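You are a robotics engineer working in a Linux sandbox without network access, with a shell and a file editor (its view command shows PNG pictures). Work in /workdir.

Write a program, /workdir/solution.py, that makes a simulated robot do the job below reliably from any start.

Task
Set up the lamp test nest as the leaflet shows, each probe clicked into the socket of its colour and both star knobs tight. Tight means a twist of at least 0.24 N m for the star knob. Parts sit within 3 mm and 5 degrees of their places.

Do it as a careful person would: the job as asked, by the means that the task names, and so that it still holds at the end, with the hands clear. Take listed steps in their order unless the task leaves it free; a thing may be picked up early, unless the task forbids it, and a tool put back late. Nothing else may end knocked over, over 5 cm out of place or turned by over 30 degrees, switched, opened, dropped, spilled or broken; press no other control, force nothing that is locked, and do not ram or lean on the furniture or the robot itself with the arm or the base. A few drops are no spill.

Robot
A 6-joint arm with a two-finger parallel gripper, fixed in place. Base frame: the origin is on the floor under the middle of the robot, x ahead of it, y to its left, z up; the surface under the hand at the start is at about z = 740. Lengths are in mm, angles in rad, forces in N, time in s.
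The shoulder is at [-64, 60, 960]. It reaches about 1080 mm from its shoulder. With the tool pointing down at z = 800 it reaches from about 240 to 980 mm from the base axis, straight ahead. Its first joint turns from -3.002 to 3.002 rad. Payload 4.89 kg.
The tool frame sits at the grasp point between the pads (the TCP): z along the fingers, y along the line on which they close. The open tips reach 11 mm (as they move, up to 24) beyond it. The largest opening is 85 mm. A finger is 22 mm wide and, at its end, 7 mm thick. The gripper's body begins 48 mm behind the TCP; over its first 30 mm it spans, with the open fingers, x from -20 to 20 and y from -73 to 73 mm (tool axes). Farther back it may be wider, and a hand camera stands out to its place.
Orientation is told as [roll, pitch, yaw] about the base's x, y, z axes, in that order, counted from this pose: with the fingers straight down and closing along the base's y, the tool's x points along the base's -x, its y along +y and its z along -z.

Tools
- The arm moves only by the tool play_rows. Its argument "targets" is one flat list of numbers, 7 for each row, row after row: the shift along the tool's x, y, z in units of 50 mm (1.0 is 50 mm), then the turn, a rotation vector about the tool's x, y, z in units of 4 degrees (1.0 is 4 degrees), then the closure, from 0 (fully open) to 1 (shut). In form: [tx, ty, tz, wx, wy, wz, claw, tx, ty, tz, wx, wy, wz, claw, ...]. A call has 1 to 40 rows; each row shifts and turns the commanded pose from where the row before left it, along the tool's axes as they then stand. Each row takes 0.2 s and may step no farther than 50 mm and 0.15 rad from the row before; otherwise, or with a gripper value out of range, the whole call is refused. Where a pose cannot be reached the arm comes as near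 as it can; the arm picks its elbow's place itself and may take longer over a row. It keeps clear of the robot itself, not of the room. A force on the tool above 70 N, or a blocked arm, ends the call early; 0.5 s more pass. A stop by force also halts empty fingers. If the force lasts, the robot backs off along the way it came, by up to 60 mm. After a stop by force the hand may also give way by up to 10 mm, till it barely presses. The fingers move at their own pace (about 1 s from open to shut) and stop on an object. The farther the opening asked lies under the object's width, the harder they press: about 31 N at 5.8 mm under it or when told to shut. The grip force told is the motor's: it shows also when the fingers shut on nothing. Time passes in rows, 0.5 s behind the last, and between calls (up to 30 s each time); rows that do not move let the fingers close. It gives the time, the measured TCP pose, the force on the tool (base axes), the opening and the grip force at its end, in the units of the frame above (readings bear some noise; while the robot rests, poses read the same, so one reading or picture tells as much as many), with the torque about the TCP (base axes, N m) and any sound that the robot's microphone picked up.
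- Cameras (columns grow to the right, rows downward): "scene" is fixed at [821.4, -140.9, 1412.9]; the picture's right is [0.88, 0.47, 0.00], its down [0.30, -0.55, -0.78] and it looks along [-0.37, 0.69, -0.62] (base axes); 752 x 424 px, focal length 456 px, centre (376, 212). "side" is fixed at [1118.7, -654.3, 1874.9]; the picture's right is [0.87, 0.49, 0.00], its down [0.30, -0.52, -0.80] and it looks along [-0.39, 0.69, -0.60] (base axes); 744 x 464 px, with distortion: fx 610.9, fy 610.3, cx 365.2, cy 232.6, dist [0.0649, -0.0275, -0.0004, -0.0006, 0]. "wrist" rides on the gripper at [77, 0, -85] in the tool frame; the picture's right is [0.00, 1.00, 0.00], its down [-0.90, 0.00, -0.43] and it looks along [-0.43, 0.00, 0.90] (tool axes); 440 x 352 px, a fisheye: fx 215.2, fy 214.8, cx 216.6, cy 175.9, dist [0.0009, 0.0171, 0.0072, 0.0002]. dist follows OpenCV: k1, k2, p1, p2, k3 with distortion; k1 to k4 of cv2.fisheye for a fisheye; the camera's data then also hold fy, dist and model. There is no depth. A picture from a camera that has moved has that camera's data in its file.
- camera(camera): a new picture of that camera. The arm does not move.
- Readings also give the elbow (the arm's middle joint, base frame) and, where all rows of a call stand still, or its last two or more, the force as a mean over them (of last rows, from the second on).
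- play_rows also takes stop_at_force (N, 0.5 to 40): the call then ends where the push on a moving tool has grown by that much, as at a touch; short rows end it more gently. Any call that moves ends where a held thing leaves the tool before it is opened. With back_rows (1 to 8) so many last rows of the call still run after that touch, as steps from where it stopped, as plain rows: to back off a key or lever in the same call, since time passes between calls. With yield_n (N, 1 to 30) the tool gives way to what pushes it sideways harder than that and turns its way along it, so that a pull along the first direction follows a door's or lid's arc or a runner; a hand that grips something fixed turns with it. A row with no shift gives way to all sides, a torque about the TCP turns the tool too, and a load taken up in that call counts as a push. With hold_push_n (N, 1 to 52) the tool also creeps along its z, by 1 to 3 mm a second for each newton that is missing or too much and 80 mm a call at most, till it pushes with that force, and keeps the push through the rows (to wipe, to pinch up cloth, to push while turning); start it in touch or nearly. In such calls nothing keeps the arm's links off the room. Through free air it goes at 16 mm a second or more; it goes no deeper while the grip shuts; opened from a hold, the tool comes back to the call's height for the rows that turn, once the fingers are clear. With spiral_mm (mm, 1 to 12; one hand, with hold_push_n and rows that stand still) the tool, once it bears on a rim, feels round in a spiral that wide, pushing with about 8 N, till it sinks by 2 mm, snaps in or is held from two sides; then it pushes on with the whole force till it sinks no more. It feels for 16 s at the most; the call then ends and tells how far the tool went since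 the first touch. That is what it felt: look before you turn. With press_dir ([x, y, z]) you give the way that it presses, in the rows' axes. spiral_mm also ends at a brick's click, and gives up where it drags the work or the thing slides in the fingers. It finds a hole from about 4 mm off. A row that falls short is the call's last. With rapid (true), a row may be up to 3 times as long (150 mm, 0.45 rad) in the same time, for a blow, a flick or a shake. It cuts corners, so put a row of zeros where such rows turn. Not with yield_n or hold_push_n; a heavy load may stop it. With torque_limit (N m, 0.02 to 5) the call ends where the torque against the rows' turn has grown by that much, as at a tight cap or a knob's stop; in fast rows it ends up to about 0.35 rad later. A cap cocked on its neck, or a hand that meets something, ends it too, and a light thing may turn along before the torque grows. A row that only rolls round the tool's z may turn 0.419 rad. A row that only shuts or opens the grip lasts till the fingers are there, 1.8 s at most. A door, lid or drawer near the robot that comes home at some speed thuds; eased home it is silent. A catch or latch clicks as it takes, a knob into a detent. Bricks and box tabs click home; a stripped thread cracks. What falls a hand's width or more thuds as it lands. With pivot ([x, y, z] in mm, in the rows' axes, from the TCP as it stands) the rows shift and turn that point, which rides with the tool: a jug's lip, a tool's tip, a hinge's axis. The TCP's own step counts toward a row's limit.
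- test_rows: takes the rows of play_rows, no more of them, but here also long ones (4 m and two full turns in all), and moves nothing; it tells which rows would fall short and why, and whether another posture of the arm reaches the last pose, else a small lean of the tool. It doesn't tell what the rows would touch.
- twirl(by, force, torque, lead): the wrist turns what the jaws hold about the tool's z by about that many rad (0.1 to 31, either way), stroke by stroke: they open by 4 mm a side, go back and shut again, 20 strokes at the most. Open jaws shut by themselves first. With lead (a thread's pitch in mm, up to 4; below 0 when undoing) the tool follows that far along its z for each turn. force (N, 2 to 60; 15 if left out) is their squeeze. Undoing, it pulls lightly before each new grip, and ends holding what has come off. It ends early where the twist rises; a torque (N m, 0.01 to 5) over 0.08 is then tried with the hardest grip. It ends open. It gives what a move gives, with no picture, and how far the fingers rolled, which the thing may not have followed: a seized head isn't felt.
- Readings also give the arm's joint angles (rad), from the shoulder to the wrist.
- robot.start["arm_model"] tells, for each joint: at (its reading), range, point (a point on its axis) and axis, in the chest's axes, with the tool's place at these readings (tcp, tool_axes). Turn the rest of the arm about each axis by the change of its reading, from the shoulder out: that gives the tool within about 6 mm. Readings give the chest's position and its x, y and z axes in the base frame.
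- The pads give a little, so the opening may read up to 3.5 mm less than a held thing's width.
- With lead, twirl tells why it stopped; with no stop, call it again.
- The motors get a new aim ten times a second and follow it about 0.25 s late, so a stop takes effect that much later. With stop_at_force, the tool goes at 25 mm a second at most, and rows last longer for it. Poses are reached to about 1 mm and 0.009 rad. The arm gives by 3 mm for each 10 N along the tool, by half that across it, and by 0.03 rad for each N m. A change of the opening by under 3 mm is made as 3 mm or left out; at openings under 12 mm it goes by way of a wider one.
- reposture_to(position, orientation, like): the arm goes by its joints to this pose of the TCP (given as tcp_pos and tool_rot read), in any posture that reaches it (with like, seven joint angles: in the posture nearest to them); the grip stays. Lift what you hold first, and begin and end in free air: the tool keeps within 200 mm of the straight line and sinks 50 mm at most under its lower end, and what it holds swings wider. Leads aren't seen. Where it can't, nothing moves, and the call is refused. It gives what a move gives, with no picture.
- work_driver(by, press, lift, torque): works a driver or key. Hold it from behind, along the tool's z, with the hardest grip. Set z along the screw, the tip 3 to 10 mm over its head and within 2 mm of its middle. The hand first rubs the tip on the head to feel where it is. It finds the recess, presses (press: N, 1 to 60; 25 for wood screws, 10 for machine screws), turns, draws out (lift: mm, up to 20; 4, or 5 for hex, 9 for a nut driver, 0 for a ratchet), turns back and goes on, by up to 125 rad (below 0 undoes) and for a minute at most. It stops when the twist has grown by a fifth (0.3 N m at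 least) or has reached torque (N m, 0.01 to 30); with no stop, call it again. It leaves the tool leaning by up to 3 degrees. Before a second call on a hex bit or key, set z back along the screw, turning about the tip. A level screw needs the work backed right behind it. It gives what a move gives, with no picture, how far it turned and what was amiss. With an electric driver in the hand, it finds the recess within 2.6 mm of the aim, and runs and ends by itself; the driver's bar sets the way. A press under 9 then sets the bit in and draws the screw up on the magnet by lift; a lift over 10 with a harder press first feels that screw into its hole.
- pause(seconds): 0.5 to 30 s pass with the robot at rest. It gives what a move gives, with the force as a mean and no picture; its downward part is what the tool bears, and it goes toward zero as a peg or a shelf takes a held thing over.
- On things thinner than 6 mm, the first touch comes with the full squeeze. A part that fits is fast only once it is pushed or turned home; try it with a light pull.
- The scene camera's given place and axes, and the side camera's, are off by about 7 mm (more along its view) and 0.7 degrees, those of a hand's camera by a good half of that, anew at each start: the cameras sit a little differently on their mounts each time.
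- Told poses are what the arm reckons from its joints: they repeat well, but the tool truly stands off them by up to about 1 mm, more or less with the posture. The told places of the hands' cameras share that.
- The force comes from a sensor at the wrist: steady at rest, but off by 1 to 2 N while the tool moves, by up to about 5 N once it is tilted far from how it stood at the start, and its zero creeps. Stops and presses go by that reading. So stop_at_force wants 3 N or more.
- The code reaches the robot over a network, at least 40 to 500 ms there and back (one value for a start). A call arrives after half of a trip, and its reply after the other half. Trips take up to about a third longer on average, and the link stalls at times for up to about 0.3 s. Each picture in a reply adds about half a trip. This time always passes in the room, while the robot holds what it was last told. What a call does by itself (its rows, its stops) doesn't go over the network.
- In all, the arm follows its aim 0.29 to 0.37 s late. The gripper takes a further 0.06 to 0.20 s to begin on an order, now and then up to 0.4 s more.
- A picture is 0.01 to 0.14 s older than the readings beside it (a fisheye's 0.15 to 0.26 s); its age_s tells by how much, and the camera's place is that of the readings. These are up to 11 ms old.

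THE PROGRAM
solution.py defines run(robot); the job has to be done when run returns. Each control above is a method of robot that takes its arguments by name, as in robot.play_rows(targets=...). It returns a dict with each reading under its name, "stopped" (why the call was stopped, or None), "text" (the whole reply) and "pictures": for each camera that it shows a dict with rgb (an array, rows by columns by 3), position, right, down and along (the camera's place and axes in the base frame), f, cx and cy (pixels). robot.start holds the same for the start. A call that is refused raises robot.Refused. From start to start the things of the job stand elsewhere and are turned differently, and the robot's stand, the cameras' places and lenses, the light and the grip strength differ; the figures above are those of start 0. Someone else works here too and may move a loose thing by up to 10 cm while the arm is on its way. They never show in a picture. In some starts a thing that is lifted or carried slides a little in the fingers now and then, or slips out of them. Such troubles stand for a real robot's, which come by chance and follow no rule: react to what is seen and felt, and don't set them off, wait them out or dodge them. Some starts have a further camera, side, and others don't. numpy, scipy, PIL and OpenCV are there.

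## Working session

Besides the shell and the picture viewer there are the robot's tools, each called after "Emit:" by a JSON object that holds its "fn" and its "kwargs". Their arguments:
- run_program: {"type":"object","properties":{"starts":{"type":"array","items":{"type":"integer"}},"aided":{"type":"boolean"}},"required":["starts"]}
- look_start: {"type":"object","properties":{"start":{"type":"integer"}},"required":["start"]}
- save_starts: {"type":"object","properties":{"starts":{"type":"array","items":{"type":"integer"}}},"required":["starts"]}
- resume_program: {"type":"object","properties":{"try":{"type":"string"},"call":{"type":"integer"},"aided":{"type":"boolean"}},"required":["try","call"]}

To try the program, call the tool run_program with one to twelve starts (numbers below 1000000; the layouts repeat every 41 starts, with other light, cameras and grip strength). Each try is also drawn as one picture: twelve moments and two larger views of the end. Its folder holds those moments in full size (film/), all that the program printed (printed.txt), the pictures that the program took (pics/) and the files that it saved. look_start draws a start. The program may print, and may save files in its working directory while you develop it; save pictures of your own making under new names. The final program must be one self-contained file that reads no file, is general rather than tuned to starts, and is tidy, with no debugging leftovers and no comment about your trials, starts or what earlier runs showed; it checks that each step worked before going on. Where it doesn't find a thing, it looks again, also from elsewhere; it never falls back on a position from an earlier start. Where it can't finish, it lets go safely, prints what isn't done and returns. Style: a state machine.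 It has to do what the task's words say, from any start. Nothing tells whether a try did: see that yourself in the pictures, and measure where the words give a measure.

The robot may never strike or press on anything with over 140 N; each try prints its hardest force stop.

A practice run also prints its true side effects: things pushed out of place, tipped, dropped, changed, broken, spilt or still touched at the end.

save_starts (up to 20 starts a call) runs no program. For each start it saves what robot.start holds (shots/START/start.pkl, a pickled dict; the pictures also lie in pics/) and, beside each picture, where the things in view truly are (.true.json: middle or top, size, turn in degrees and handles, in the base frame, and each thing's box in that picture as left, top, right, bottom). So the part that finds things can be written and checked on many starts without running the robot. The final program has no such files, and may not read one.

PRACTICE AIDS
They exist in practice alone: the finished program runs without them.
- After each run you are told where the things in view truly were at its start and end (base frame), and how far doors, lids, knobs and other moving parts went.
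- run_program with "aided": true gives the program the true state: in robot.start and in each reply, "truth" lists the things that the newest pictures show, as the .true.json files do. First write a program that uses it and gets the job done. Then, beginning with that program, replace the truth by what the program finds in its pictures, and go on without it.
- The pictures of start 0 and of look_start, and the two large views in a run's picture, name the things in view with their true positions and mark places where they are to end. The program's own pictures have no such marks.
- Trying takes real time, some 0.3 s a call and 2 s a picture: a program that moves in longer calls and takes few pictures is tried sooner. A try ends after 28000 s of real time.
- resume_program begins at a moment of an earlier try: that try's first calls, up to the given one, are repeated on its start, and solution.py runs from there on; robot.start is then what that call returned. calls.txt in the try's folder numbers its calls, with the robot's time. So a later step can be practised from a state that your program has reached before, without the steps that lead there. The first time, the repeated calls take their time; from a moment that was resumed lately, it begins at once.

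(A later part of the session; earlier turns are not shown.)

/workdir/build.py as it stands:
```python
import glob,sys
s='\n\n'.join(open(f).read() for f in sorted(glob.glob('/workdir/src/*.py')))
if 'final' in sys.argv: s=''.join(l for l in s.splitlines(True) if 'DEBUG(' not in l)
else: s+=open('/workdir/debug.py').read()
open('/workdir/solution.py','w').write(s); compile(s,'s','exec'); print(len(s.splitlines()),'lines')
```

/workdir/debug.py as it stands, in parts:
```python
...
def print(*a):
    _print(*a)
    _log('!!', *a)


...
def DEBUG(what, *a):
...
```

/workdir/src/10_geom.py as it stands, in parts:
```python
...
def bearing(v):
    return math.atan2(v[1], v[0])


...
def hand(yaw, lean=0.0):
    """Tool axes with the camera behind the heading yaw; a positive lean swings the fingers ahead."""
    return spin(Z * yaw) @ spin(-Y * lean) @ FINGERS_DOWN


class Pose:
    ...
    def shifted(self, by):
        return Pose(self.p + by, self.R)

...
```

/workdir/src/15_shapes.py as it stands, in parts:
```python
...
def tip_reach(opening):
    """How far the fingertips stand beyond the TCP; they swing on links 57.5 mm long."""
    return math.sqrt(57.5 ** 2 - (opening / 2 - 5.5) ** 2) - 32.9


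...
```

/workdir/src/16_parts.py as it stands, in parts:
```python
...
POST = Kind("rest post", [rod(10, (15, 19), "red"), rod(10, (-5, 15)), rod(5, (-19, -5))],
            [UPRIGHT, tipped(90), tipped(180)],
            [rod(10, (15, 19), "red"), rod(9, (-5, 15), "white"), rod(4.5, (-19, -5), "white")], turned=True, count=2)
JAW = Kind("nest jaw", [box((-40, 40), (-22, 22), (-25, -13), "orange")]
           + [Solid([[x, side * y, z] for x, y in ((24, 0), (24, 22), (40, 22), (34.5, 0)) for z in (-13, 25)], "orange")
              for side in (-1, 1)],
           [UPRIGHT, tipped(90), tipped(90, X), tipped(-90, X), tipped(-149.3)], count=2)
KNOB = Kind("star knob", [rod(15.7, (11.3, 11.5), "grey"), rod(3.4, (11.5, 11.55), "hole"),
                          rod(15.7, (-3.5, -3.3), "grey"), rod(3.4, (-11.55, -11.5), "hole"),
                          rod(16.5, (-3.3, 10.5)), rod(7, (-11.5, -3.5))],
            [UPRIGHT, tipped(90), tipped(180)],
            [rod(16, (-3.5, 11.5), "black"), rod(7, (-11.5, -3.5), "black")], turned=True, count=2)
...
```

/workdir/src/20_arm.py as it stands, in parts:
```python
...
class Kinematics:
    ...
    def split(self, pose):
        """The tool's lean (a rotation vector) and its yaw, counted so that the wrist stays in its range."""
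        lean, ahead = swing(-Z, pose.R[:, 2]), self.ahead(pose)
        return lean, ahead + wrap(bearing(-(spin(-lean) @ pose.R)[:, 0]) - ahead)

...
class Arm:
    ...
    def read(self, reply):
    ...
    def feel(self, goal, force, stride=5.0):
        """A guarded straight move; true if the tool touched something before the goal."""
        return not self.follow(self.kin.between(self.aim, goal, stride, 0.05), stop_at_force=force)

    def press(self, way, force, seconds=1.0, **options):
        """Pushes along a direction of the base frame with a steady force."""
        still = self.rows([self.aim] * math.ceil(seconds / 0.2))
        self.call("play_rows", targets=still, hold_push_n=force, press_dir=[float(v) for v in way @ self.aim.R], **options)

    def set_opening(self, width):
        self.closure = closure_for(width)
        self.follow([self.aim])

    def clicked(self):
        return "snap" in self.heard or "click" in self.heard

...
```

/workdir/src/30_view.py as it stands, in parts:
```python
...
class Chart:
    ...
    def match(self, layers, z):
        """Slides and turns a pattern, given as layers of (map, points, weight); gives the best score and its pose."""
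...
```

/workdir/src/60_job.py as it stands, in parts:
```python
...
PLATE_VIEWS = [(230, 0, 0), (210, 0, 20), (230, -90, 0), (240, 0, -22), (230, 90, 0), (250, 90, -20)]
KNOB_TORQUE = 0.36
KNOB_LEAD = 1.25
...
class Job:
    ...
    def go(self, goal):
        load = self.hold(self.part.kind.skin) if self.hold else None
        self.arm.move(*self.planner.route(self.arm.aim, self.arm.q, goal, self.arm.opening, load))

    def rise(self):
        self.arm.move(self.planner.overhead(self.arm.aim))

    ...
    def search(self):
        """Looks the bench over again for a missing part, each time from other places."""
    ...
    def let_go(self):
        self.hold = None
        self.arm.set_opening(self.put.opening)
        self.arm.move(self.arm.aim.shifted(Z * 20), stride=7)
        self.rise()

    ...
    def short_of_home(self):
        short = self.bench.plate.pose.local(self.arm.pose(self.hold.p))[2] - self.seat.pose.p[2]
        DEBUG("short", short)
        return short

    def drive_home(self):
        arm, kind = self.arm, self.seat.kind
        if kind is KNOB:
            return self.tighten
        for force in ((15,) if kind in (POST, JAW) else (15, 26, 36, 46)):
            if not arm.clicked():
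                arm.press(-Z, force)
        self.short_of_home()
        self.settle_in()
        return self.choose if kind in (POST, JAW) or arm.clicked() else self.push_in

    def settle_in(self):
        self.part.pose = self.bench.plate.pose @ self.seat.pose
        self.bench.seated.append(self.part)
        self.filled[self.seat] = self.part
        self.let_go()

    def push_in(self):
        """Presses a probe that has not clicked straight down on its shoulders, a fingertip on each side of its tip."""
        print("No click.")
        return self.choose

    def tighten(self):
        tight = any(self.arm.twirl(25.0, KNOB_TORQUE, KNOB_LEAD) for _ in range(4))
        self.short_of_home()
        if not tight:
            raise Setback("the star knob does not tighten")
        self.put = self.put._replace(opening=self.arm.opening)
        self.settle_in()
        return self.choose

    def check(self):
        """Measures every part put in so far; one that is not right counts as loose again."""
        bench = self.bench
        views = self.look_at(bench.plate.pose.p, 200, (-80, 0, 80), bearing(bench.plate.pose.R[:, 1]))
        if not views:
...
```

View /workdir/runs/013_start0/film.png

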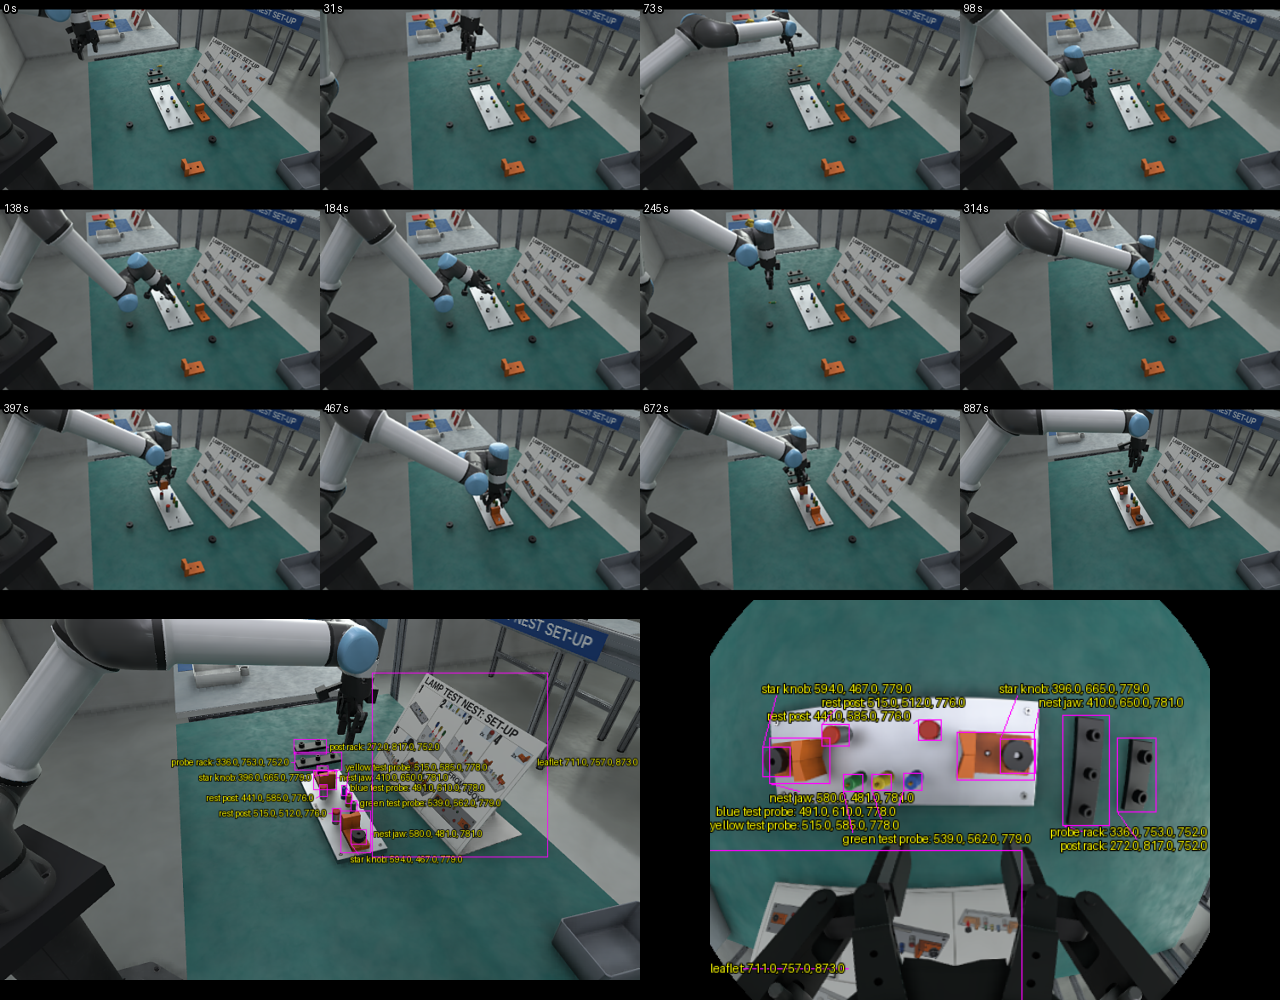

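```bash
cd /workdir; python3 - <<'E'
import re
p='src/60_job.py'; s=open(p).read()
a=s.index('    def drive_home(self):'); b=s.index('    def tighten(self):')
s=s[:a]+'''    def drive_home(self):
        arm, kind = self.arm, self.seat.kind
        if kind is KNOB:
            return self.tighten
        arm.press(-Z, 15)
        arm.press(-Z, 3)
        self.short_of_home()
        self.settle_in()
        return self.choose if kind in (POST, JAW) or arm.clicked() else self.push_in

    def settle_in(self):
        self.part.pose = self.bench.plate.pose @ self.seat.pose
        self.bench.seated.append(self.part)
        self.filled[self.seat] = self.part
        self.let_go()

    def push_in(self):
        """Presses a probe straight down on its shoulders till it clicks, a fingertip on each side of its tip."""
        arm, plate = self.arm, self.bench.plate.pose
        goal = Pose(self.part.pose([0, 0, 15 + tip_reach(STRADDLE)]), hand(bearing(plate.R[:, 1])))
        arm.set_opening(STRADDLE)
        self.go(goal.shifted(Z * 20))
        arm.feel(goal.shifted(-Z * 2), 4, 2)
        DEBUG("touch", round(arm.pose.p[2] - goal.p[2], 1))
        for force in (20, 28, 36, 44, 52):
            if not arm.clicked():
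                arm.press(-Z, force)
        arm.press(-Z, 4)
        DEBUG("touch", round(arm.pose.p[2] - goal.p[2], 1))
        self.rise()
        if not arm.clicked():
            print("No click.")
        return self.choose

'''+s[b:]
s=s.replace('KNOB_TORQUE = 0.36','STRADDLE = 8.0\nKNOB_TORQUE = 0.36')
open(p,'w').write(s)
E
python3 build.py
cat > summ.py <<'E'
import sys,glob,re
for d in sorted(sum((glob.glob('/workdir/runs/%s*'%a) for a in sys.argv[1:] if not a.startswith('-')),[]),key=lambda d:(d.split('/')[-1][:3],int(d.split('start')[-1].split('_')[0]))):
    try: L=open(d+'/log.txt').read().splitlines()
    except Exception: print(d,'no log'); continue
    st=[l for l in L if re.match('[A-Z_]+ ',l)]
    n=lambda s:sum(l.startswith(s) for l in st)
    snaps=[re.search(r'F \[.*?, .*?, (.*?)\]',l).group(1) for l in L if "'snap'" in l]
    last=[l for l in L if 'fit check' in l][-9:]
    dz=[float(re.search(r'd=\[(.*?)\]',l).group(1).split()[2]) for l in last]
    print(d.split('/')[-1],st[-1].split('t=')[0].split()[0],'t='+st[-1].split('t=')[1].strip(),'| aside',n('LAY_ASIDE'),'search',n('SEARCH'),'recover',n('RECOVER'),'spirals',sum('first touch' in l for l in L),'| snaps',snaps,'| dz',dz)
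    for i,l in enumerate(L):
        if l.startswith('!!') or ("'heard'" in l and "'snap'" not in l) or 'left the tool' in l or 'Traceback' in l: print('    %d:'%i,l.strip()[:200])
    p=open(d+'/printed.txt').read()
    if 'Traceback' in p: print(p[p.index('Traceback'):][-900:])
E
python3 summ.py 013
```

```text
1639 lines
013_start0 FINISH t=884 cpu=31 wall=535 | aside 2 search 0 recover 0 spirals 2 | snaps ['30.2', '35.3', '31.5'] | dz [-1.9, -2.0, -1.3, -1.7, -1.9, -2.0, -1.0, 0.0, -0.4]
```

Emit:
{"fn": "run_program", "kwargs": {"starts": [1,7,8,10]}}

```text
start 1: the program ran to its end; ended at 415 s after 192 calls; force stops 0; side effects: none; picture: runs/014_start1/film.png
truly, at the start (base frame, mm): rest post middle [209.0, 817.0, 759.0], turned -53.0 degrees; nest jaw middle [685.0, 265.0, 765.0], turned 156.0 degrees; rest post middle [462.0, 727.0, 759.0], turned 96.0 degrees; nest jaw middle [808.0, 432.0, 765.0], turned -15.0 degrees; blue test probe middle [306.0, 526.0, 747.0], turned -134.0 degrees; yellow test probe middle [330.0, 591.0, 752.0], turned 150.0 degrees; green test probe middle [309.0, 830.0, 747.0], turned -125.0 degrees; star knob middle [765.0, 282.0, 751.0], turned -44.0 degrees; star knob middle [642.0, 543.0, 751.0], turned -109.0 degrees; post rack middle [272.0, 746.0, 752.0], turned -45.0 degrees; probe rack middle [336.0, 682.0, 752.0], turned -45.0 degrees
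truly, at the end (base frame, mm): rest post middle [209.0, 817.0, 759.0], turned -53.0 degrees; nest jaw middle [685.0, 265.0, 765.0], turned 156.0 degrees; rest post middle [462.0, 727.0, 759.0], turned 96.0 degrees; nest jaw middle [808.0, 432.0, 765.0], turned -15.0 degrees; blue test probe middle [491.0, 539.0, 778.0], turned -136.0 degrees; yellow test probe middle [515.0, 515.0, 782.0], turned -139.0 degrees; green test probe middle [539.0, 491.0, 783.0], turned -124.0 degrees; star knob middle [765.0, 282.0, 751.0], turned -44.0 degrees; star knob middle [642.0, 543.0, 751.0], turned -109.0 degrees; probe rack middle [336.0, 682.0, 752.0], turned -45.0 degrees; leaflet middle [696.0, 728.0, 873.0], turned -37.0 degrees; post rack middle [272.0, 746.0, 752.0], turned -45.0 degrees
No click.
No click.
The yellow probe does not sit right.
The green probe does not sit right.
Setback in plan: there is no way to take the yellow probe
Setback in plan: there is no way to take the green probe
Setback in plan: there is no way to take the yellow probe
Setback in plan: there is no way to take the green probe
Setback in plan: there is no way to take the yellow probe
Setback in plan: there is no way to take the green probe
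Setback in plan: there is no way to take the yellow probe
Setback in plan: there is no way to take the yellow probe
Not done: the yellow probe at +0 mm along the plate
Not done: the green probe at +34 mm along the plate
Not done: the rest post at -52 mm along the plate
Not done: the rest post at +52 mm along the plate
Not done: the nest jaw at -120 mm along the plate
Not done: the nest jaw at +120 mm along the plate
Not done: the star knob at -140 mm along the plate
Not done: the star knob at +140 mm along the plate

start 7: the program ran to its end; ended at 639 s after 277 calls; force stops 0; side effects: none; picture: runs/014_start7/film.png
truly, at the start (base frame, mm): rest post middle [606.0, 738.0, 759.0], turned 128.0 degrees; nest jaw middle [870.0, 278.0, 765.0], turned 36.0 degrees; rest post middle [281.0, 615.0, 750.0], turned -19.0 degrees; nest jaw middle [1005.0, 257.0, 765.0], turned 131.0 degrees; blue test probe middle [558.0, 771.0, 747.0], turned 55.0 degrees; yellow test probe middle [541.0, 811.0, 747.0], turned -63.0 degrees; green test probe middle [484.0, 508.0, 747.0], turned 59.0 degrees; star knob middle [816.0, 480.0, 751.0], turned -79.0 degrees; star knob middle [624.0, 362.0, 751.0], turned 74.0 degrees
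truly, at the end (base frame, mm): rest post middle [606.0, 738.0, 759.0], turned 128.0 degrees; nest jaw middle [870.0, 278.0, 765.0], turned 36.0 degrees; rest post middle [281.0, 615.0, 750.0], turned -19.0 degrees; nest jaw middle [1005.0, 257.0, 765.0], turned 131.0 degrees; blue test probe middle [632.0, 540.0, 783.0], turned -138.0 degrees; yellow test probe middle [656.0, 515.0, 778.0], turned -160.0 degrees; green test probe middle [680.0, 491.0, 778.0], turned -145.0 degrees; star knob middle [816.0, 480.0, 751.0], turned -79.0 degrees; star knob middle [624.0, 362.0, 751.0], turned 74.0 degrees; grey stock bin middle [1244.0, 354.0, 775.0], turned -49.0 degrees; leaflet middle [903.0, 613.0, 873.0], turned -40.0 degrees
No click.
The blue probe does not sit right.
Setback in plan: there is no way to take the blue probe
The blue probe is not where it was.
Setback in plan: there is no way to take the blue probe
The blue probe is not where it was.
No blue probe was found.
Not done: the blue probe at -34 mm along the plate
Not done: the rest post at -52 mm along the plate
Not done: the rest post at +52 mm along the plate
Not done: the nest jaw at -120 mm along the plate
Not done: the nest jaw at +120 mm along the plate
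Not done: the star knob at -140 mm along the plate
Not done: the star knob at +140 mm along the plate

start 8: the program ran to its end; ended at 336 s after 159 calls; force stops 1, the hardest at 96 N; side effects: none; picture: runs/014_start8/film.png
truly, at the start (base frame, mm): rest post middle [385.0, 367.0, 759.0], turned -39.0 degrees; nest jaw middle [643.0, 126.0, 765.0], turned 60.0 degrees; rest post middle [315.0, 439.0, 759.0], turned -137.0 degrees; nest jaw middle [782.0, -44.0, 765.0], turned -49.0 degrees; blue test probe middle [422.0, 532.0, 750.0], turned 143.0 degrees; yellow test probe middle [562.0, 485.0, 747.0], turned -104.0 degrees; green test probe middle [419.0, 605.0, 747.0], turned 59.0 degrees; star knob middle [494.0, 190.0, 751.0], turned -101.0 degrees; star knob middle [796.0, 305.0, 751.0], turned -3.0 degrees
truly, at the end (base frame, mm): rest post middle [385.0, 367.0, 759.0], turned -39.0 degrees; nest jaw middle [643.0, 126.0, 765.0], turned 60.0 degrees; rest post middle [315.0, 439.0, 759.0], turned -137.0 degrees; nest jaw middle [782.0, -44.0, 765.0], turned -49.0 degrees; blue test probe middle [587.0, 355.0, 763.0], turned 45.0 degrees; yellow test probe middle [586.0, 373.0, 778.0], turned -139.0 degrees; green test probe middle [610.0, 349.0, 779.0], turned -136.0 degrees; star knob middle [494.0, 190.0, 751.0], turned -101.0 degrees; star knob middle [796.0, 305.0, 751.0], turned -3.0 degrees; probe rack middle [471.0, 561.0, 752.0], turned -26.0 degrees; leaflet middle [769.0, 562.0, 873.0], turned -47.0 degrees; post rack middle [343.0, 605.0, 752.0], turned -45.0 degrees
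No click.
The blue probe does not sit right.
The blue probe is not where it was.
Setback in plan: there is no way to take the blue probe
Setback in plan: there is no way to take the blue probe
Setback in plan: there is no way to take the blue probe
Setback in plan: there is no way to take the blue probe
Setback in plan: there is no way to take the blue probe
Not done: the blue probe at -34 mm along the plate
Not done: the rest post at -52 mm along the plate
Not done: the rest post at +52 mm along the plate
Not done: the nest jaw at -120 mm along the plate
Not done: the nest jaw at +120 mm along the plate
Not done: the star knob at -140 mm along the plate
Not done: the star knob at +140 mm along the plate

start 10: the program ran to its end; ended at 992 s after 301 calls; force stops 0; side effects: none; picture: runs/014_start10/film.png
truly, at the start (base frame, mm): rest post middle [418.0, 537.0, 759.0], turned 149.0 degrees; nest jaw middle [724.0, 346.0, 765.0], turned 171.0 degrees; rest post middle [542.0, 762.0, 759.0], turned 89.0 degrees; nest jaw middle [886.0, 412.0, 765.0], turned 100.0 degrees; blue test probe middle [497.0, 693.0, 758.0], turned 155.0 degrees; yellow test probe middle [337.0, 672.0, 747.0], turned 73.0 degrees; green test probe middle [453.0, 792.0, 747.0], turned -113.0 degrees; star knob middle [828.0, 517.0, 751.0], turned 75.0 degrees; star knob middle [686.0, 208.0, 751.0], turned -150.0 degrees
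truly, at the end (base frame, mm): rest post middle [547.0, 550.0, 776.0], turned -166.0 degrees; nest jaw middle [516.0, 616.0, 781.0], turned -45.0 degrees; rest post middle [621.0, 477.0, 776.0], turned -151.0 degrees; nest jaw middle [685.0, 445.0, 781.0], turned 135.0 degrees; blue test probe middle [597.0, 574.0, 779.0], turned -160.0 degrees; yellow test probe middle [621.0, 550.0, 778.0], turned -153.0 degrees; green test probe middle [645.0, 526.0, 779.0], turned -146.0 degrees; star knob middle [502.0, 629.0, 779.0], turned 140.0 degrees; star knob middle [700.0, 431.0, 779.0], turned -122.0 degrees; probe rack middle [455.0, 687.0, 752.0], turned -57.0 degrees; leaflet middle [819.0, 750.0, 873.0], turned -49.0 degrees; post rack middle [378.0, 781.0, 752.0], turned -45.0 degrees
Setback in push_in: the arm was stopped on its way: stopped in row 3: the held thing left the tool; the commanded pose is now the measured one
```

```bash
cd /workdir; python3 summ.py 014; for s in 1 7 8 10; do echo == $s; grep -v rated runs/014_start$s/log.txt | awk '/^BRING.*probe/,/^CHOOSE/' | cut -c1-190 | head -75; done
```

```text
014_start1 FINISH t=412 cpu=47 wall=297 | aside 2 search 0 recover 8 spirals 3 | snaps ['19.9'] | dz [2.8, -0.9, 4.8]
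    93: !! No click.
    153: !! No click.
    157: !! The yellow probe does not sit right.
    160: !! The green probe does not sit right.
    167: !! Setback in plan: there is no way to take the yellow probe
    175: !! Setback in plan: there is no way to take the green probe
    183: !! Setback in plan: there is no way to take the yellow probe
    191: !! Setback in plan: there is no way to take the green probe
    199: !! Setback in plan: there is no way to take the yellow probe
    207: !! Setback in plan: there is no way to take the green probe
    215: !! Setback in plan: there is no way to take the yellow probe
    222: !! Setback in plan: there is no way to take the yellow probe
    226: !! Not done: the yellow probe at +0 mm along the plate
    227: !! Not done: the green probe at +34 mm along the plate
    228: !! Not done: the rest post at -52 mm along the plate
    229: !! Not done: the rest post at +52 mm along the plate
    230: !! Not done: the nest jaw at -120 mm along the plate
    231: !! Not done: the nest jaw at +120 mm along the plate
    232: !! Not done: the star knob at -140 mm along the plate
    233: !! Not done: the star knob at +140 mm along the plate
014_start7 FINISH t=633 cpu=40 wall=406 | aside 2 search 5 recover 2 spirals 3 | snaps ['27.0', '4.6'] | dz [-0.8, 4.1, -0.3]
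    113: !! No click.
    145: !! The blue probe does not sit right.
    151: !! Setback in plan: there is no way to take the blue probe
    158: !! The blue probe is not where it was.
    163: !! Setback in plan: there is no way to take the blue probe
    168: !! The blue probe is not where it was.
    213: !! No blue probe was found.
    215: !! Not done: the blue probe at -34 mm along the plate
    216: !! Not done: the rest post at -52 mm along the plate
    217: !! Not done: the rest post at +52 mm along the plate
    218: !! Not done: the nest jaw at -120 mm along the plate
    219: !! Not done: the nest jaw at +120 mm along the plate
    220: !! Not done: the star knob at -140 mm along the plate
    221: !! Not done: the star knob at +140 mm along the plate
014_start8 FINISH t=333 cpu=38 wall=242 | aside 1 search 0 recover 5 spirals 2 | snaps ['2.4', '10.6'] | dz [-1.3, -17.0, 0.5]
    128: !! No click.
    149: !! The blue probe does not sit right.
    155: !! The blue probe is not where it was.
    160: !! Setback in plan: there is no way to take the blue probe
    166: !! Setback in plan: there is no way to take the blue probe
    172: !! Setback in plan: there is no way to take the blue probe
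    178: !! Setback in plan: there is no way to take the blue probe
    184: !! Setback in plan: there is no way to take the blue probe
    188: !! Not done: the blue probe at -34 mm along the plate
    189: !! Not done: the rest post at -52 mm along the plate
    190: !! Not done: the rest post at +52 mm along the plate
    191: !! Not done: the nest jaw at -120 mm along the plate
    192: !! Not done: the nest jaw at +120 mm along the plate
    193: !! Not done: the star knob at -140 mm along the plate
    194: !! Not done: the star knob at +140 mm along the plate
014_start10 FINISH t=987 cpu=36 wall=661 | aside 3 search 0 recover 1 spirals 3 | snaps ['34.8', '4.7', '3.3'] | dz [-0.3, -0.5, 0.2, -0.9, -0.8, -0.1, 0.1, 0.9, 0.8]
    118: r 252.9 [598.3, 573.5, 865.0] F [0.1, -0.4, 0.2] M [0.06, 0.01, -0.01] o 8.1 0.0 stopped in row 3: the held thing left the tool; the commanded pose is  {}
    119: !! Setback in push_in: the arm was stopped on its way: stopped in row 3: the held thing left the tool; the commanded pose is now the measured one
== 1
BRING yellow probe t=118 cpu=19 wall=95 
   fit hand yellow probe #19 d=[ 1.2  1.3 -0.5] rot=[ 0.9 -1.5  0. ] agree 0.70 vis 0.80
   fit plate plate #19 d=[0.  0.4 0.4] rot=[-0.1  0.  -0.1] agree 0.95 vis 0.84
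     r 127.7 [498.8, 505.3, 811.0] F [0.4, -0.2, 0.3] M [0.06, 0.02, 0.03] o 13.5 34.2 stopped in row 7: the force on the tool changed by as much as was aske {}
   short 14.4
     r 134.5 [501.7, 505.7, 801.6] F [1.1, -0.3, 0.0] M [0.2, 0.01, 0.1] o 13.5 33.6 stopped in row 5: it sank and bears again, or is held from two sides;  {'the tool went since the first to
   short 5.7
DRIVE_HOME yellow probe t=134 cpu=19 wall=109 
     r 136.2 [501.3, 505.6, 800.0] F [-0.6, -2.4, 13.7] M [0.22, -0.13, 0.08] o 13.5 33.7  {}
   short 4.3
PUSH_IN yellow probe t=142 cpu=19 wall=114 
     r 149.7 [515.5, 513.5, 821.8] F [-0.1, 0.4, 1.1] M [-0.03, -0.01, 0.01] o 7.3 0.1 stopped in row 12: the force on the tool changed by as much as was ask {}
   touch 4.3
     r 151.4 [515.9, 514.2, 821.3] F [-3.8, -3.1, 19.7] M [-0.03, 0.16, -0.01] o 7.3 0.1  {}
     r 153.1 [515.8, 514.3, 821.2] F [-6.1, -4.7, 28.0] M [-0.13, 0.21, 0.0] o 7.3 0.5  {}
     r 154.9 [515.7, 514.3, 821.0] F [-7.8, -6.3, 34.5] M [-0.1, 0.18, -0.01] o 7.6 0.3  {}
     r 156.6 [515.7, 514.3, 820.9] F [-9.4, -7.4, 43.1] M [-0.19, 0.26, -0.01] o 8.1 1.7  {}
     r 158.3 [515.5, 514.4, 820.6] F [-11.6, -9.6, 53.7] M [-0.18, 0.31, -0.01] o 8.4 2.7  {}
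     r 160.0 [515.8, 514.1, 821.2] F [-0.8, -0.8, 3.5] M [-0.01, 0.06, 0.0] o 7.3 0.1  {}
   touch 3.7
!! No click.
CHOOSE yellow probe t=162 cpu=19 wall=125 
BRING blue probe t=177 cpu=20 wall=135 
   fit hand blue probe #23 d=[-0.4  0.7  0.4] rot=[ 0.6 -0.6  0.1] agree 0.76 vis 0.80
   fit plate plate #23 d=[-0.2  0.1  0.6] rot=[-0.1 -0.  -0. ] agree 0.96 vis 0.75
     r 185.8 [478.0, 524.6, 798.6] F [0.6, 0.4, -1.1] M [0.14, -0.04, 0.04] o 14.0 34.0 stopped in row 9: the force on the tool changed by as much as was aske {}
   short 10.1
     r 194.5 [477.1, 523.6, 793.7] F [-0.2, -0.3, -0.5] M [0.18, -0.05, 0.05] o 14.0 33.3 stopped in row 5: it sank and bears again, or is held from two sides;  {'the tool went since the fir
   short 5.8
DRIVE_HOME blue probe t=194 cpu=20 wall=149 
     r 196.2 [477.0, 523.6, 792.6] F [-1.0, -1.3, 15.7] M [0.34, -0.23, 0.05] o 14.0 33.9  {}
   short 4.9
PUSH_IN blue probe t=203 cpu=20 wall=155 
     r 210.2 [491.5, 538.0, 821.6] F [1.0, 0.5, 1.5] M [-0.01, 0.1, 0.01] o 7.3 0.1 stopped in row 11: the force on the tool changed by as much as was ask {}
   touch 4.0
     r 211.9 [492.3, 539.1, 821.0] F [-1.5, -1.8, 20.8] M [0.0, 0.12, 0.0] o 7.3 0.3  {}
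     r 213.7 [491.7, 538.5, 816.7] F [-1.5, -1.2, 19.9] M [-0.07, 0.19, 0.0] o 7.3 0.2  {'heard': 'snap'}
   touch -0.6
CHOOSE blue probe t=217 cpu=20 wall=163 
BRING green probe t=265 cpu=23 wall=189 
   fit hand green probe #30 d=[ 1.3  1.7 -0.5] rot=[-0.2 -0.3  0. ] agree 0.75 vis 0.89
   fit plate plate #30 d=[-0.1  0.4  0.5] rot=[-0. -0.  0.] agree 0.95 vis 0.73
     r 273.2 [524.5, 475.7, 809.2] F [0.5, -0.1, -0.5] M [0.06, 0.03, 0.03] o 13.5 34.0 stopped in row 7: the force on the tool changed by as much as was aske {}
   short 14.1
     r 283.1 [527.2, 477.7, 800.1] F [0.9, -0.3, -0.6] M [0.17, -0.09, 0.03] o 13.5 33.8 stopped in row 5: it sank and bears again, or is held from two sides;  {'the tool went since the firs
   short 6.0
DRIVE_HOME green probe t=283 cpu=23 wall=204 
     r 284.9 [526.7, 477.7, 798.6] F [-1.0, -1.7, 14.2] M [0.35, -0.2, 0.08] o 13.5 34.6  {}
   short 4.7
PUSH_IN green probe t=291 cpu=23 wall=209 
     r 297.7 [539.2, 489.6, 822.5] F [0.0, 0.3, 0.7] M [-0.03, 0.01, 0.01] o 7.3 0.1 stopped in row 9: the force on the tool changed by as much as was aske {}
   touch 5.0
     r 299.4 [539.4, 489.9, 822.0] F [-3.7, -2.5, 19.5] M [-0.09, 0.12, 0.01] o 7.3 0.1  {}
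     r 301.1 [539.7, 490.1, 821.8] F [-5.4, -4.1, 28.3] M [-0.09, 0.18, 0.01] o 7.6 1.0  {}
     r 302.9 [539.7, 490.0, 821.7] F [-5.2, -4.5, 36.4] M [-0.01, 0.21, 0.0] o 7.6 1.4  {}
     r 304.6 [539.7, 489.9, 821.6] F [-6.7, -5.1, 43.0] M [-0.08, 0.26, 0.01] o 8.1 1.5  {}
     r 306.3 [539.8, 489.8, 821.5] F [-8.6, -7.0, 51.1] M [-0.01, 0.3, 0.01] o 8.1 2.0  {}
     r 308.0 [539.5, 490.0, 822.1] F [-0.7, -0.8, 5.3] M [-0.03, 0.11, 0.0] o 7.3 0.0  {}
   touch 4.6
!! No click.
CHOOSE green probe t=310 cpu=23 wall=220 
== 7
BRING yellow probe t=121 cpu=16 wall=95 
   fit hand yellow probe #18 d=[ 0.7  1.1 -1.1] rot=[ 0.7 -1.5  0. ] agree 0.72 vis 0.79
   fit plate plate #18 d=[-0.3  0.1  0.2] rot=[-0.  0. -0.] agree 0.96 vis 0.84
     r 130.8 [640.9, 506.7, 809.2] F [-0.2, -0.6, 1.0] M [0.04, 0.03, 0.01] o 13.5 42.1 stopped in row 9: the force on the tool changed by as much as was aske {}
   short 9.4
     r 139.6 [640.0, 505.7, 804.5] F [-1.2, -0.1, 1.4] M [0.07, 0.01, 0.02] o 13.5 41.6 stopped in row 5: it sank and bears again, or is held from two sides;  {'the tool went since the first
   short 5.0
DRIVE_HOME yellow probe t=140 cpu=16 wall=110 
     r 141.4 [639.7, 505.6, 804.2] F [-2.4, -1.7, 13.6] M [0.1, -0.09, 0.02] o 13.5 41.9  {}
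PUSH_IN yellow probe t=148 cpu=16 wall=116 
     r 155.8 [656.1, 515.9, 822.7] F [-0.5, 0.6, 1.1] M [0.0, -0.13, -0.02] o 7.3 0.4 stopped in row 11: the force on the tool changed by as much as was ask {}
   touch 3.6
     r 157.7 [656.9, 517.0, 821.5] F [-3.8, 0.4, 20.6] M [0.04, 0.05, -0.01] o 7.3 0.6  {}
     r 159.6 [656.6, 516.9, 817.6] F [-5.5, -0.1, 27.0] M [-0.03, 0.09, -0.02] o 7.5 2.3  {'heard': 'snap'}
     r 161.4 [656.1, 516.1, 817.9] F [-1.1, 2.2, 5.0] M [0.03, -0.02, -0.01] o 7.3 0.5  {}
   touch -1.2
CHOOSE yellow probe t=163 cpu=16 wall=125 
BRING blue probe t=225 cpu=19 wall=160 
   fit hand blue probe #25 d=[ 0.6  0.8 -0.1] rot=[-0.3 -0.1  0. ] agree 0.66 vis 0.89
   fit plate plate #25 d=[-0.4  0.3  0.4] rot=[-0.  0. -0.] agree 0.96 vis 0.80
     r 234.9 [615.9, 530.6, 809.9] F [-1.4, -0.4, 1.3] M [0.03, 0.03, -0.01] o 13.5 42.0 stopped in row 7: the force on the tool changed by as much as was aske {}
   short 12.0
     r 245.9 [616.1, 532.5, 803.1] F [-1.3, -1.0, 1.7] M [0.0, -0.01, -0.05] o 13.5 42.0 stopped in row 5: it sank and bears again, or is held from two sides;  {'the tool went since the firs
   short 5.6
DRIVE_HOME blue probe t=246 cpu=19 wall=176 
     r 247.8 [615.7, 532.3, 802.8] F [-3.3, -2.6, 15.5] M [0.1, -0.12, -0.03] o 13.5 42.0  {}
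PUSH_IN blue probe t=255 cpu=19 wall=182 
     r 262.2 [632.3, 540.1, 823.1] F [-0.4, 0.2, 1.1] M [0.0, -0.05, 0.0] o 7.3 0.0 stopped in row 11: the force on the tool changed by as much as was ask {}
   touch 3.9
     r 264.0 [632.5, 540.3, 822.7] F [-2.8, -2.1, 20.5] M [-0.05, 0.12, 0.0] o 7.3 0.0  {}
     r 265.9 [632.8, 540.5, 822.5] F [-4.7, -3.6, 28.2] M [0.0, 0.13, 0.0] o 7.3 0.6  {}
     r 267.7 [632.7, 540.6, 822.4] F [-6.6, -4.8, 35.8] M [-0.07, 0.2, 0.0] o 7.5 1.6  {}
     r 269.6 [632.6, 540.6, 822.3] F [-8.5, -6.7, 45.4] M [-0.08, 0.31, 0.0] o 7.5 2.1  {}
     r 271.4 [632.5, 540.7, 822.1] F [-9.8, -7.5, 51.1] M [-0.12, 0.33, 0.0] o 8.1 3.2  {}
     r 273.3 [632.5, 540.2, 822.6] F [-1.0, -0.5, 4.7] M [-0.04, 0.02, 0.0] o 7.3 0.1  {}
   touch 3.4
!! No click.
CHOOSE blue probe t=275 cpu=19 wall=194 
BRING green probe t=297 cpu=21 wall=206 
   fit hand green probe #29 d=[ 1.   1.7 -0.4] rot=[-1.6  1.1  0. ] agree 0.73 vis 0.91
   fit plate plate #29 d=[-0.6 -0.1  0.4] rot=[-0. -0. -0.] agree 0.94 vis 0.70
     r 308.5 [664.5, 476.4, 810.5] F [-0.9, -0.7, 1.4] M [-0.08, 0.12, -0.04] o 13.5 42.1 stopped in row 8: the force on the tool changed by as much as was aske {}
   short 12.7
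     r 317.1 [666.1, 478.5, 802.8] F [0.2, -1.6, 2.3] M [-0.08, 0.04, -0.08] o 13.5 41.7 stopped in row 5: it sank and bears again, or is held from two sides;  {'the tool went since the firs
   short 5.6
DRIVE_HOME green probe t=317 cpu=21 wall=221 
     r 319.0 [665.9, 478.4, 802.0] F [-2.2, -1.4, 14.4] M [0.05, -0.03, -0.06] o 13.5 41.8  {}
   short 5.0
PUSH_IN green probe t=326 cpu=21 wall=226 
     r 333.2 [680.3, 492.3, 823.0] F [0.0, 0.3, 1.1] M [-0.03, 0.0, -0.01] o 7.3 0.1 stopped in row 11: the force on the tool changed by as much as was ask {}
   touch 3.9
     r 335.0 [680.8, 492.5, 822.4] F [-2.1, -0.9, 18.8] M [-0.05, 0.03, -0.01] o 7.3 0.0  {}
     r 336.9 [680.9, 492.3, 821.8] F [-4.4, -2.6, 27.8] M [-0.04, 0.1, -0.03] o 7.3 0.4  {}
     r 338.7 [681.0, 492.3, 821.7] F [-6.7, -3.6, 35.7] M [-0.14, 0.16, -0.04] o 7.5 0.9  {}
     r 340.6 [681.0, 492.2, 821.5] F [-8.5, -4.7, 43.2] M [-0.16, 0.26, -0.05] o 7.5 1.0  {}
     r 342.4 [681.0, 492.1, 821.3] F [-10.4, -6.0, 50.8] M [-0.17, 0.33, -0.05] o 7.5 2.2  {}
     r 344.3 [680.6, 491.9, 817.9] F [-1.4, -0.6, 4.6] M [-0.01, -0.01, -0.01] o 7.3 0.8  {'heard': 'snap'}
   touch -1.2
CHOOSE green probe t=346 cpu=21 wall=239 
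== 8
BRING yellow probe t=106 cpu=20 wall=91 
   fit hand yellow probe #19 d=[0.2 0.9 0.3] rot=[ 0.7 -1.2  0.1] agree 0.77 vis 0.74
   fit plate plate #19 d=[0.1 0.3 0.2] rot=[-0.1  0.  -0.1] agree 0.96 vis 0.86
     r 116.4 [571.8, 365.4, 806.4] F [-0.9, 4.3, 0.0] M [-0.48, -0.06, -0.26] o 14.1 29.4 stopped in row 8: the force on the tool changed by as much as was aske {}
   short 10.4
     r 123.7 [571.9, 365.8, 801.5] F [-1.2, 4.3, -0.5] M [-0.4, -0.11, -0.23] o 13.4 30.2 stopped in row 5: it sank and bears again, or is held from two sides;  {'the tool went since the fir
   short 5.6
DRIVE_HOME yellow probe t=124 cpu=20 wall=106 
     r 125.3 [571.8, 365.5, 800.5] F [-3.4, 3.1, 14.7] M [-0.33, -0.25, -0.24] o 13.4 29.6  {}
   short 4.8
PUSH_IN yellow probe t=131 cpu=20 wall=111 
     r 138.4 [585.9, 374.2, 822.5] F [-0.2, 0.1, 0.7] M [-0.02, -0.03, 0.02] o 7.7 0.1 stopped in row 10: the force on the tool changed by as much as was ask {}
   touch 4.6
     r 140.1 [586.0, 374.3, 821.9] F [-4.2, -0.1, 19.9] M [-0.05, 0.08, 0.02] o 8.0 0.5  {}
     r 141.7 [586.4, 374.5, 821.7] F [-6.0, -0.7, 26.7] M [-0.01, 0.13, 0.03] o 8.0 1.6  {}
     r 143.4 [586.3, 374.5, 821.6] F [-6.2, -2.2, 35.4] M [-0.05, 0.17, 0.01] o 8.0 1.7  {}
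     r 145.1 [586.4, 374.5, 821.5] F [-8.3, -3.7, 43.9] M [-0.04, 0.2, 0.0] o 8.3 2.3  {}
     r 146.9 [586.1, 374.8, 817.9] F [0.7, -0.9, 2.4] M [0.0, 0.05, 0.0] o 5.8 3.8 stopped in row 5: the force on the tool passed its limit at 96 N (the  {'heard': 'snap'}
   touch -0.3
CHOOSE yellow probe t=150 cpu=20 wall=123 
BRING blue probe t=168 cpu=22 wall=134 
   fit hand blue probe #23 d=[ 0.1  0.1 -0.7] rot=[-3.8  4.8  0.2] agree 0.74 vis 0.94
   fit plate plate #23 d=[-0.1  0.3  0.4] rot=[-0.1 -0.  -0. ] agree 0.95 vis 0.78
     r 178.9 [542.7, 387.1, 810.9] F [-0.5, 5.4, 0.0] M [-0.45, -0.11, -0.5] o 14.1 30.0 stopped in row 7: the force on the tool changed by as much as was aske {}
   short 14.8
     r 188.3 [543.3, 382.5, 797.1] F [-0.6, 5.0, -0.6] M [-0.41, -0.09, -0.46] o 14.1 29.4 stopped in row 5: it sank and bears again, or is held from two sides;  {'the tool went since the fi
   short 1.2
DRIVE_HOME blue probe t=188 cpu=22 wall=150 
     r 189.9 [542.8, 382.2, 796.7] F [-0.7, 5.1, 13.9] M [-0.34, -0.28, -0.49] o 14.1 30.3  {}
   short 1.1
PUSH_IN blue probe t=196 cpu=22 wall=155 
   touch -2.7
     r 205.3 [561.7, 397.7, 795.8] F [-5.6, -3.0, 21.2] M [-0.06, 0.12, 0.02] o 7.7 0.9  {}
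     r 207.0 [561.7, 397.7, 795.8] F [-7.3, -3.8, 28.0] M [-0.07, 0.16, 0.03] o 7.7 0.5  {}
     r 208.6 [561.7, 397.6, 795.8] F [-8.9, -4.7, 34.6] M [-0.1, 0.23, 0.0] o 7.7 0.7  {}
     r 210.3 [561.8, 397.5, 795.8] F [-10.8, -6.1, 43.8] M [-0.09, 0.32, 0.03] o 7.7 0.2  {}
     r 212.0 [561.8, 397.5, 795.7] F [-12.5, -7.1, 51.1] M [-0.08, 0.37, 0.01] o 8.0 0.8  {}
     r 213.7 [561.7, 397.7, 795.8] F [-0.9, 0.1, 3.6] M [-0.06, -0.02, 0.02] o 7.7 0.2  {}
   touch -22.2
!! No click.
CHOOSE blue probe t=215 cpu=22 wall=166 
BRING green probe t=237 cpu=24 wall=178 
   fit hand green probe #27 d=[ 0.6  1.1 -0. ] rot=[-0.4 -0.4  0. ] agree 0.75 vis 0.90
   fit plate plate #27 d=[-0.   0.1  0.3] rot=[-0.1 -0.  -0. ] agree 0.78 vis 0.71
     r 248.0 [595.6, 335.0, 805.3] F [-0.7, 3.2, -5.2] M [-0.3, -0.19, -0.31] o 14.1 29.6 stopped in row 9: the force on the tool changed by as much as was aske {}
   short 7.7
DRIVE_HOME green probe t=248 cpu=24 wall=185 
     r 249.7 [595.4, 335.2, 798.7] F [-3.4, 2.8, 10.6] M [-0.04, -0.32, -0.24] o 14.1 29.9  {'heard': 'snap'}
   short 1.3
CHOOSE green probe t=256 cpu=24 wall=190 
== 10
BRING yellow probe t=91 cpu=18 wall=77 
   fit hand yellow probe #15 d=[ 0.5  0.8 -0. ] rot=[-0.7 -0.1  0. ] agree 0.83 vis 0.81
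   fit plate plate #15 d=[-0.4  0.4  0.7] rot=[-0.   0.  -0.1] agree 0.97 vis 0.81
     r 102.3 [605.1, 539.1, 808.7] F [2.0, -0.4, 2.2] M [-0.01, 0.35, 0.08] o 14.0 28.5 stopped in row 8: the force on the tool changed by as much as was aske {}
   short 12.6
     r 110.7 [605.6, 540.5, 800.9] F [1.8, -2.0, 1.9] M [0.02, 0.33, 0.1] o 14.0 28.7 stopped in row 5: it sank and bears again, or is held from two sides;  {'the tool went since the first t
   short 5.3
DRIVE_HOME yellow probe t=111 cpu=18 wall=93 
     r 112.6 [605.4, 540.4, 800.7] F [-1.0, -4.7, 13.9] M [0.05, 0.2, 0.08] o 14.0 28.4  {}
   short 5.4
PUSH_IN yellow probe t=120 cpu=18 wall=99 
     r 128.4 [622.4, 549.5, 822.1] F [-0.3, -0.5, 0.8] M [0.07, -0.04, -0.01] o 7.3 0.1 stopped in row 11: the force on the tool changed by as much as was ask {}
   touch 5.2
     r 130.3 [622.9, 549.6, 820.8] F [-4.0, -3.6, 19.3] M [0.02, 0.09, -0.01] o 7.3 0.1  {}
     r 132.2 [622.6, 549.5, 820.0] F [-4.3, -2.9, 26.9] M [0.04, 0.13, -0.01] o 7.3 0.3  {}
     r 134.2 [622.4, 549.1, 816.6] F [-7.5, -6.6, 34.8] M [0.01, 0.24, 0.01] o 7.6 1.1  {'heard': 'snap'}
     r 136.1 [622.5, 549.1, 817.0] F [-0.4, -1.0, 4.6] M [0.07, 0.05, -0.01] o 7.3 0.8  {}
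   touch 0.1
CHOOSE yellow probe t=138 cpu=18 wall=109 
BRING blue probe t=199 cpu=23 wall=147 
   fit hand blue probe #22 d=[ 0.9  0.8 -1. ] rot=[-0.   0.2 -0. ] agree 0.69 vis 0.89
   fit plate plate #22 d=[-0.3  0.2  0.5] rot=[-0.   0.1 -0.1] agree 0.96 vis 0.82
     r 209.1 [583.5, 564.8, 806.9] F [1.3, -0.3, 2.2] M [0.06, 0.22, 0.05] o 14.0 28.8 stopped in row 9: the force on the tool changed by as much as was aske {}
   short 10.5
     r 222.0 [582.6, 565.6, 800.7] F [1.7, -1.7, 2.0] M [0.0, 0.27, 0.03] o 14.0 28.9 stopped in row 5: it sank and bears again, or is held from two sides;  {'the tool went since the first t
   short 4.8
DRIVE_HOME blue probe t=222 cpu=24 wall=167 
     r 224.0 [582.3, 565.4, 800.5] F [-0.6, -3.6, 14.1] M [0.1, 0.18, 0.05] o 14.0 28.4  {}
   short 4.7
PUSH_IN blue probe t=231 cpu=24 wall=172 
     r 239.1 [598.6, 573.2, 822.2] F [0.4, -0.3, 0.3] M [0.09, 0.02, -0.01] o 7.3 0.1 stopped in row 10: the force on the tool changed by as much as was ask {}
   touch 5.3
     r 241.1 [599.1, 574.3, 821.3] F [-2.6, -2.1, 20.5] M [0.07, 0.12, 0.0] o 7.3 0.0  {}
     r 243.0 [599.2, 574.6, 821.1] F [-3.7, -2.8, 28.1] M [0.1, 0.24, -0.01] o 7.6 0.6  {}
     r 245.0 [599.1, 574.7, 820.9] F [-6.1, -4.4, 35.8] M [0.06, 0.32, 0.02] o 8.1 1.6  {}
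     r 247.0 [599.0, 574.6, 820.8] F [-8.1, -6.2, 45.5] M [0.0, 0.37, 0.05] o 8.9 3.3  {}
     r 249.6 [598.9, 574.6, 821.0] F [-9.3, -8.0, 52.8] M [-0.12, 0.36, 0.02] o 6.5 14.5  {}
     r 251.5 [598.8, 573.7, 816.8] F [-0.6, -0.7, 4.7] M [0.02, 0.09, -0.01] o 4.1 9.3  {'heard': 'snap'}
   touch -0.1
     r 252.9 [598.3, 573.5, 865.0] F [0.1, -0.4, 0.2] M [0.06, 0.01, -0.01] o 8.1 0.0 stopped in row 3: the held thing left the tool; the commanded pose is  {}
!! Setback in push_in: the arm was stopped on its way: stopped in row 3: the held thing left the tool; the commanded pose is now the measured one
RECOVER blue probe t=253 cpu=24 wall=185 
CHOOSE blue probe t=254 cpu=24 wall=186 
BRING green probe t=304 cpu=26 wall=215 
   fit hand green probe #29 d=[ 0.8  1.1 -0.5] rot=[-0.4 -0.2  0. ] agree 0.74 vis 0.90
   fit plate plate #29 d=[-0.4  0.3  0.4] rot=[-0.  0. -0.] agree 0.92 vis 0.74
     r 315.1 [633.6, 512.4, 804.2] F [1.3, -0.6, 1.7] M [0.02, 0.25, 0.05] o 13.5 28.8 stopped in row 9: the force on the tool changed by as much as was aske {}
   short 9.2
     r 322.6 [634.2, 513.8, 799.9] F [1.2, -2.2, 1.7] M [0.08, 0.17, 0.04] o 13.5 28.4 stopped in row 5: it sank and bears again, or is held from two sides;  {'the tool went since the first 
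   short 5.1
DRIVE_HOME green probe t=323 cpu=26 wall=230 
     r 324.6 [634.0, 513.6, 799.7] F [-1.5, -2.9, 14.1] M [0.15, 0.15, 0.06] o 13.5 29.0  {}
   short 5.0
PUSH_IN green probe t=332 cpu=26 wall=236 
     r 338.9 [646.6, 524.8, 821.5] F [0.3, -0.3, 0.6] M [0.05, 0.04, -0.01] o 7.6 0.0 stopped in row 10: the force on the tool changed by as much as was ask {}
   touch 4.6
     r 340.8 [647.0, 525.2, 821.0] F [-4.4, -3.3, 21.3] M [-0.01, 0.18, -0.03] o 7.6 0.0  {}
     r 342.8 [647.0, 525.2, 820.8] F [-5.0, -2.2, 28.4] M [-0.01, 0.19, -0.02] o 7.6 0.4  {}
     r 344.7 [646.9, 525.3, 820.6] F [-6.8, -3.8, 35.8] M [-0.02, 0.28, -0.03] o 8.1 1.1  {}
     r 346.6 [647.1, 525.4, 820.2] F [-8.6, -5.1, 43.4] M [-0.03, 0.31, -0.04] o 8.4 2.3  {}
     r 348.6 [647.0, 525.5, 820.0] F [-10.1, -6.4, 51.3] M [-0.06, 0.37, -0.05] o 8.9 3.6  {}
     r 350.6 [646.6, 524.9, 817.1] F [-0.5, -0.5, 3.3] M [-0.01, 0.06, 0.0] o 7.6 0.7  {'heard': 'snap'}
   touch 0.2
CHOOSE green probe t=352 cpu=26 wall=249 
```

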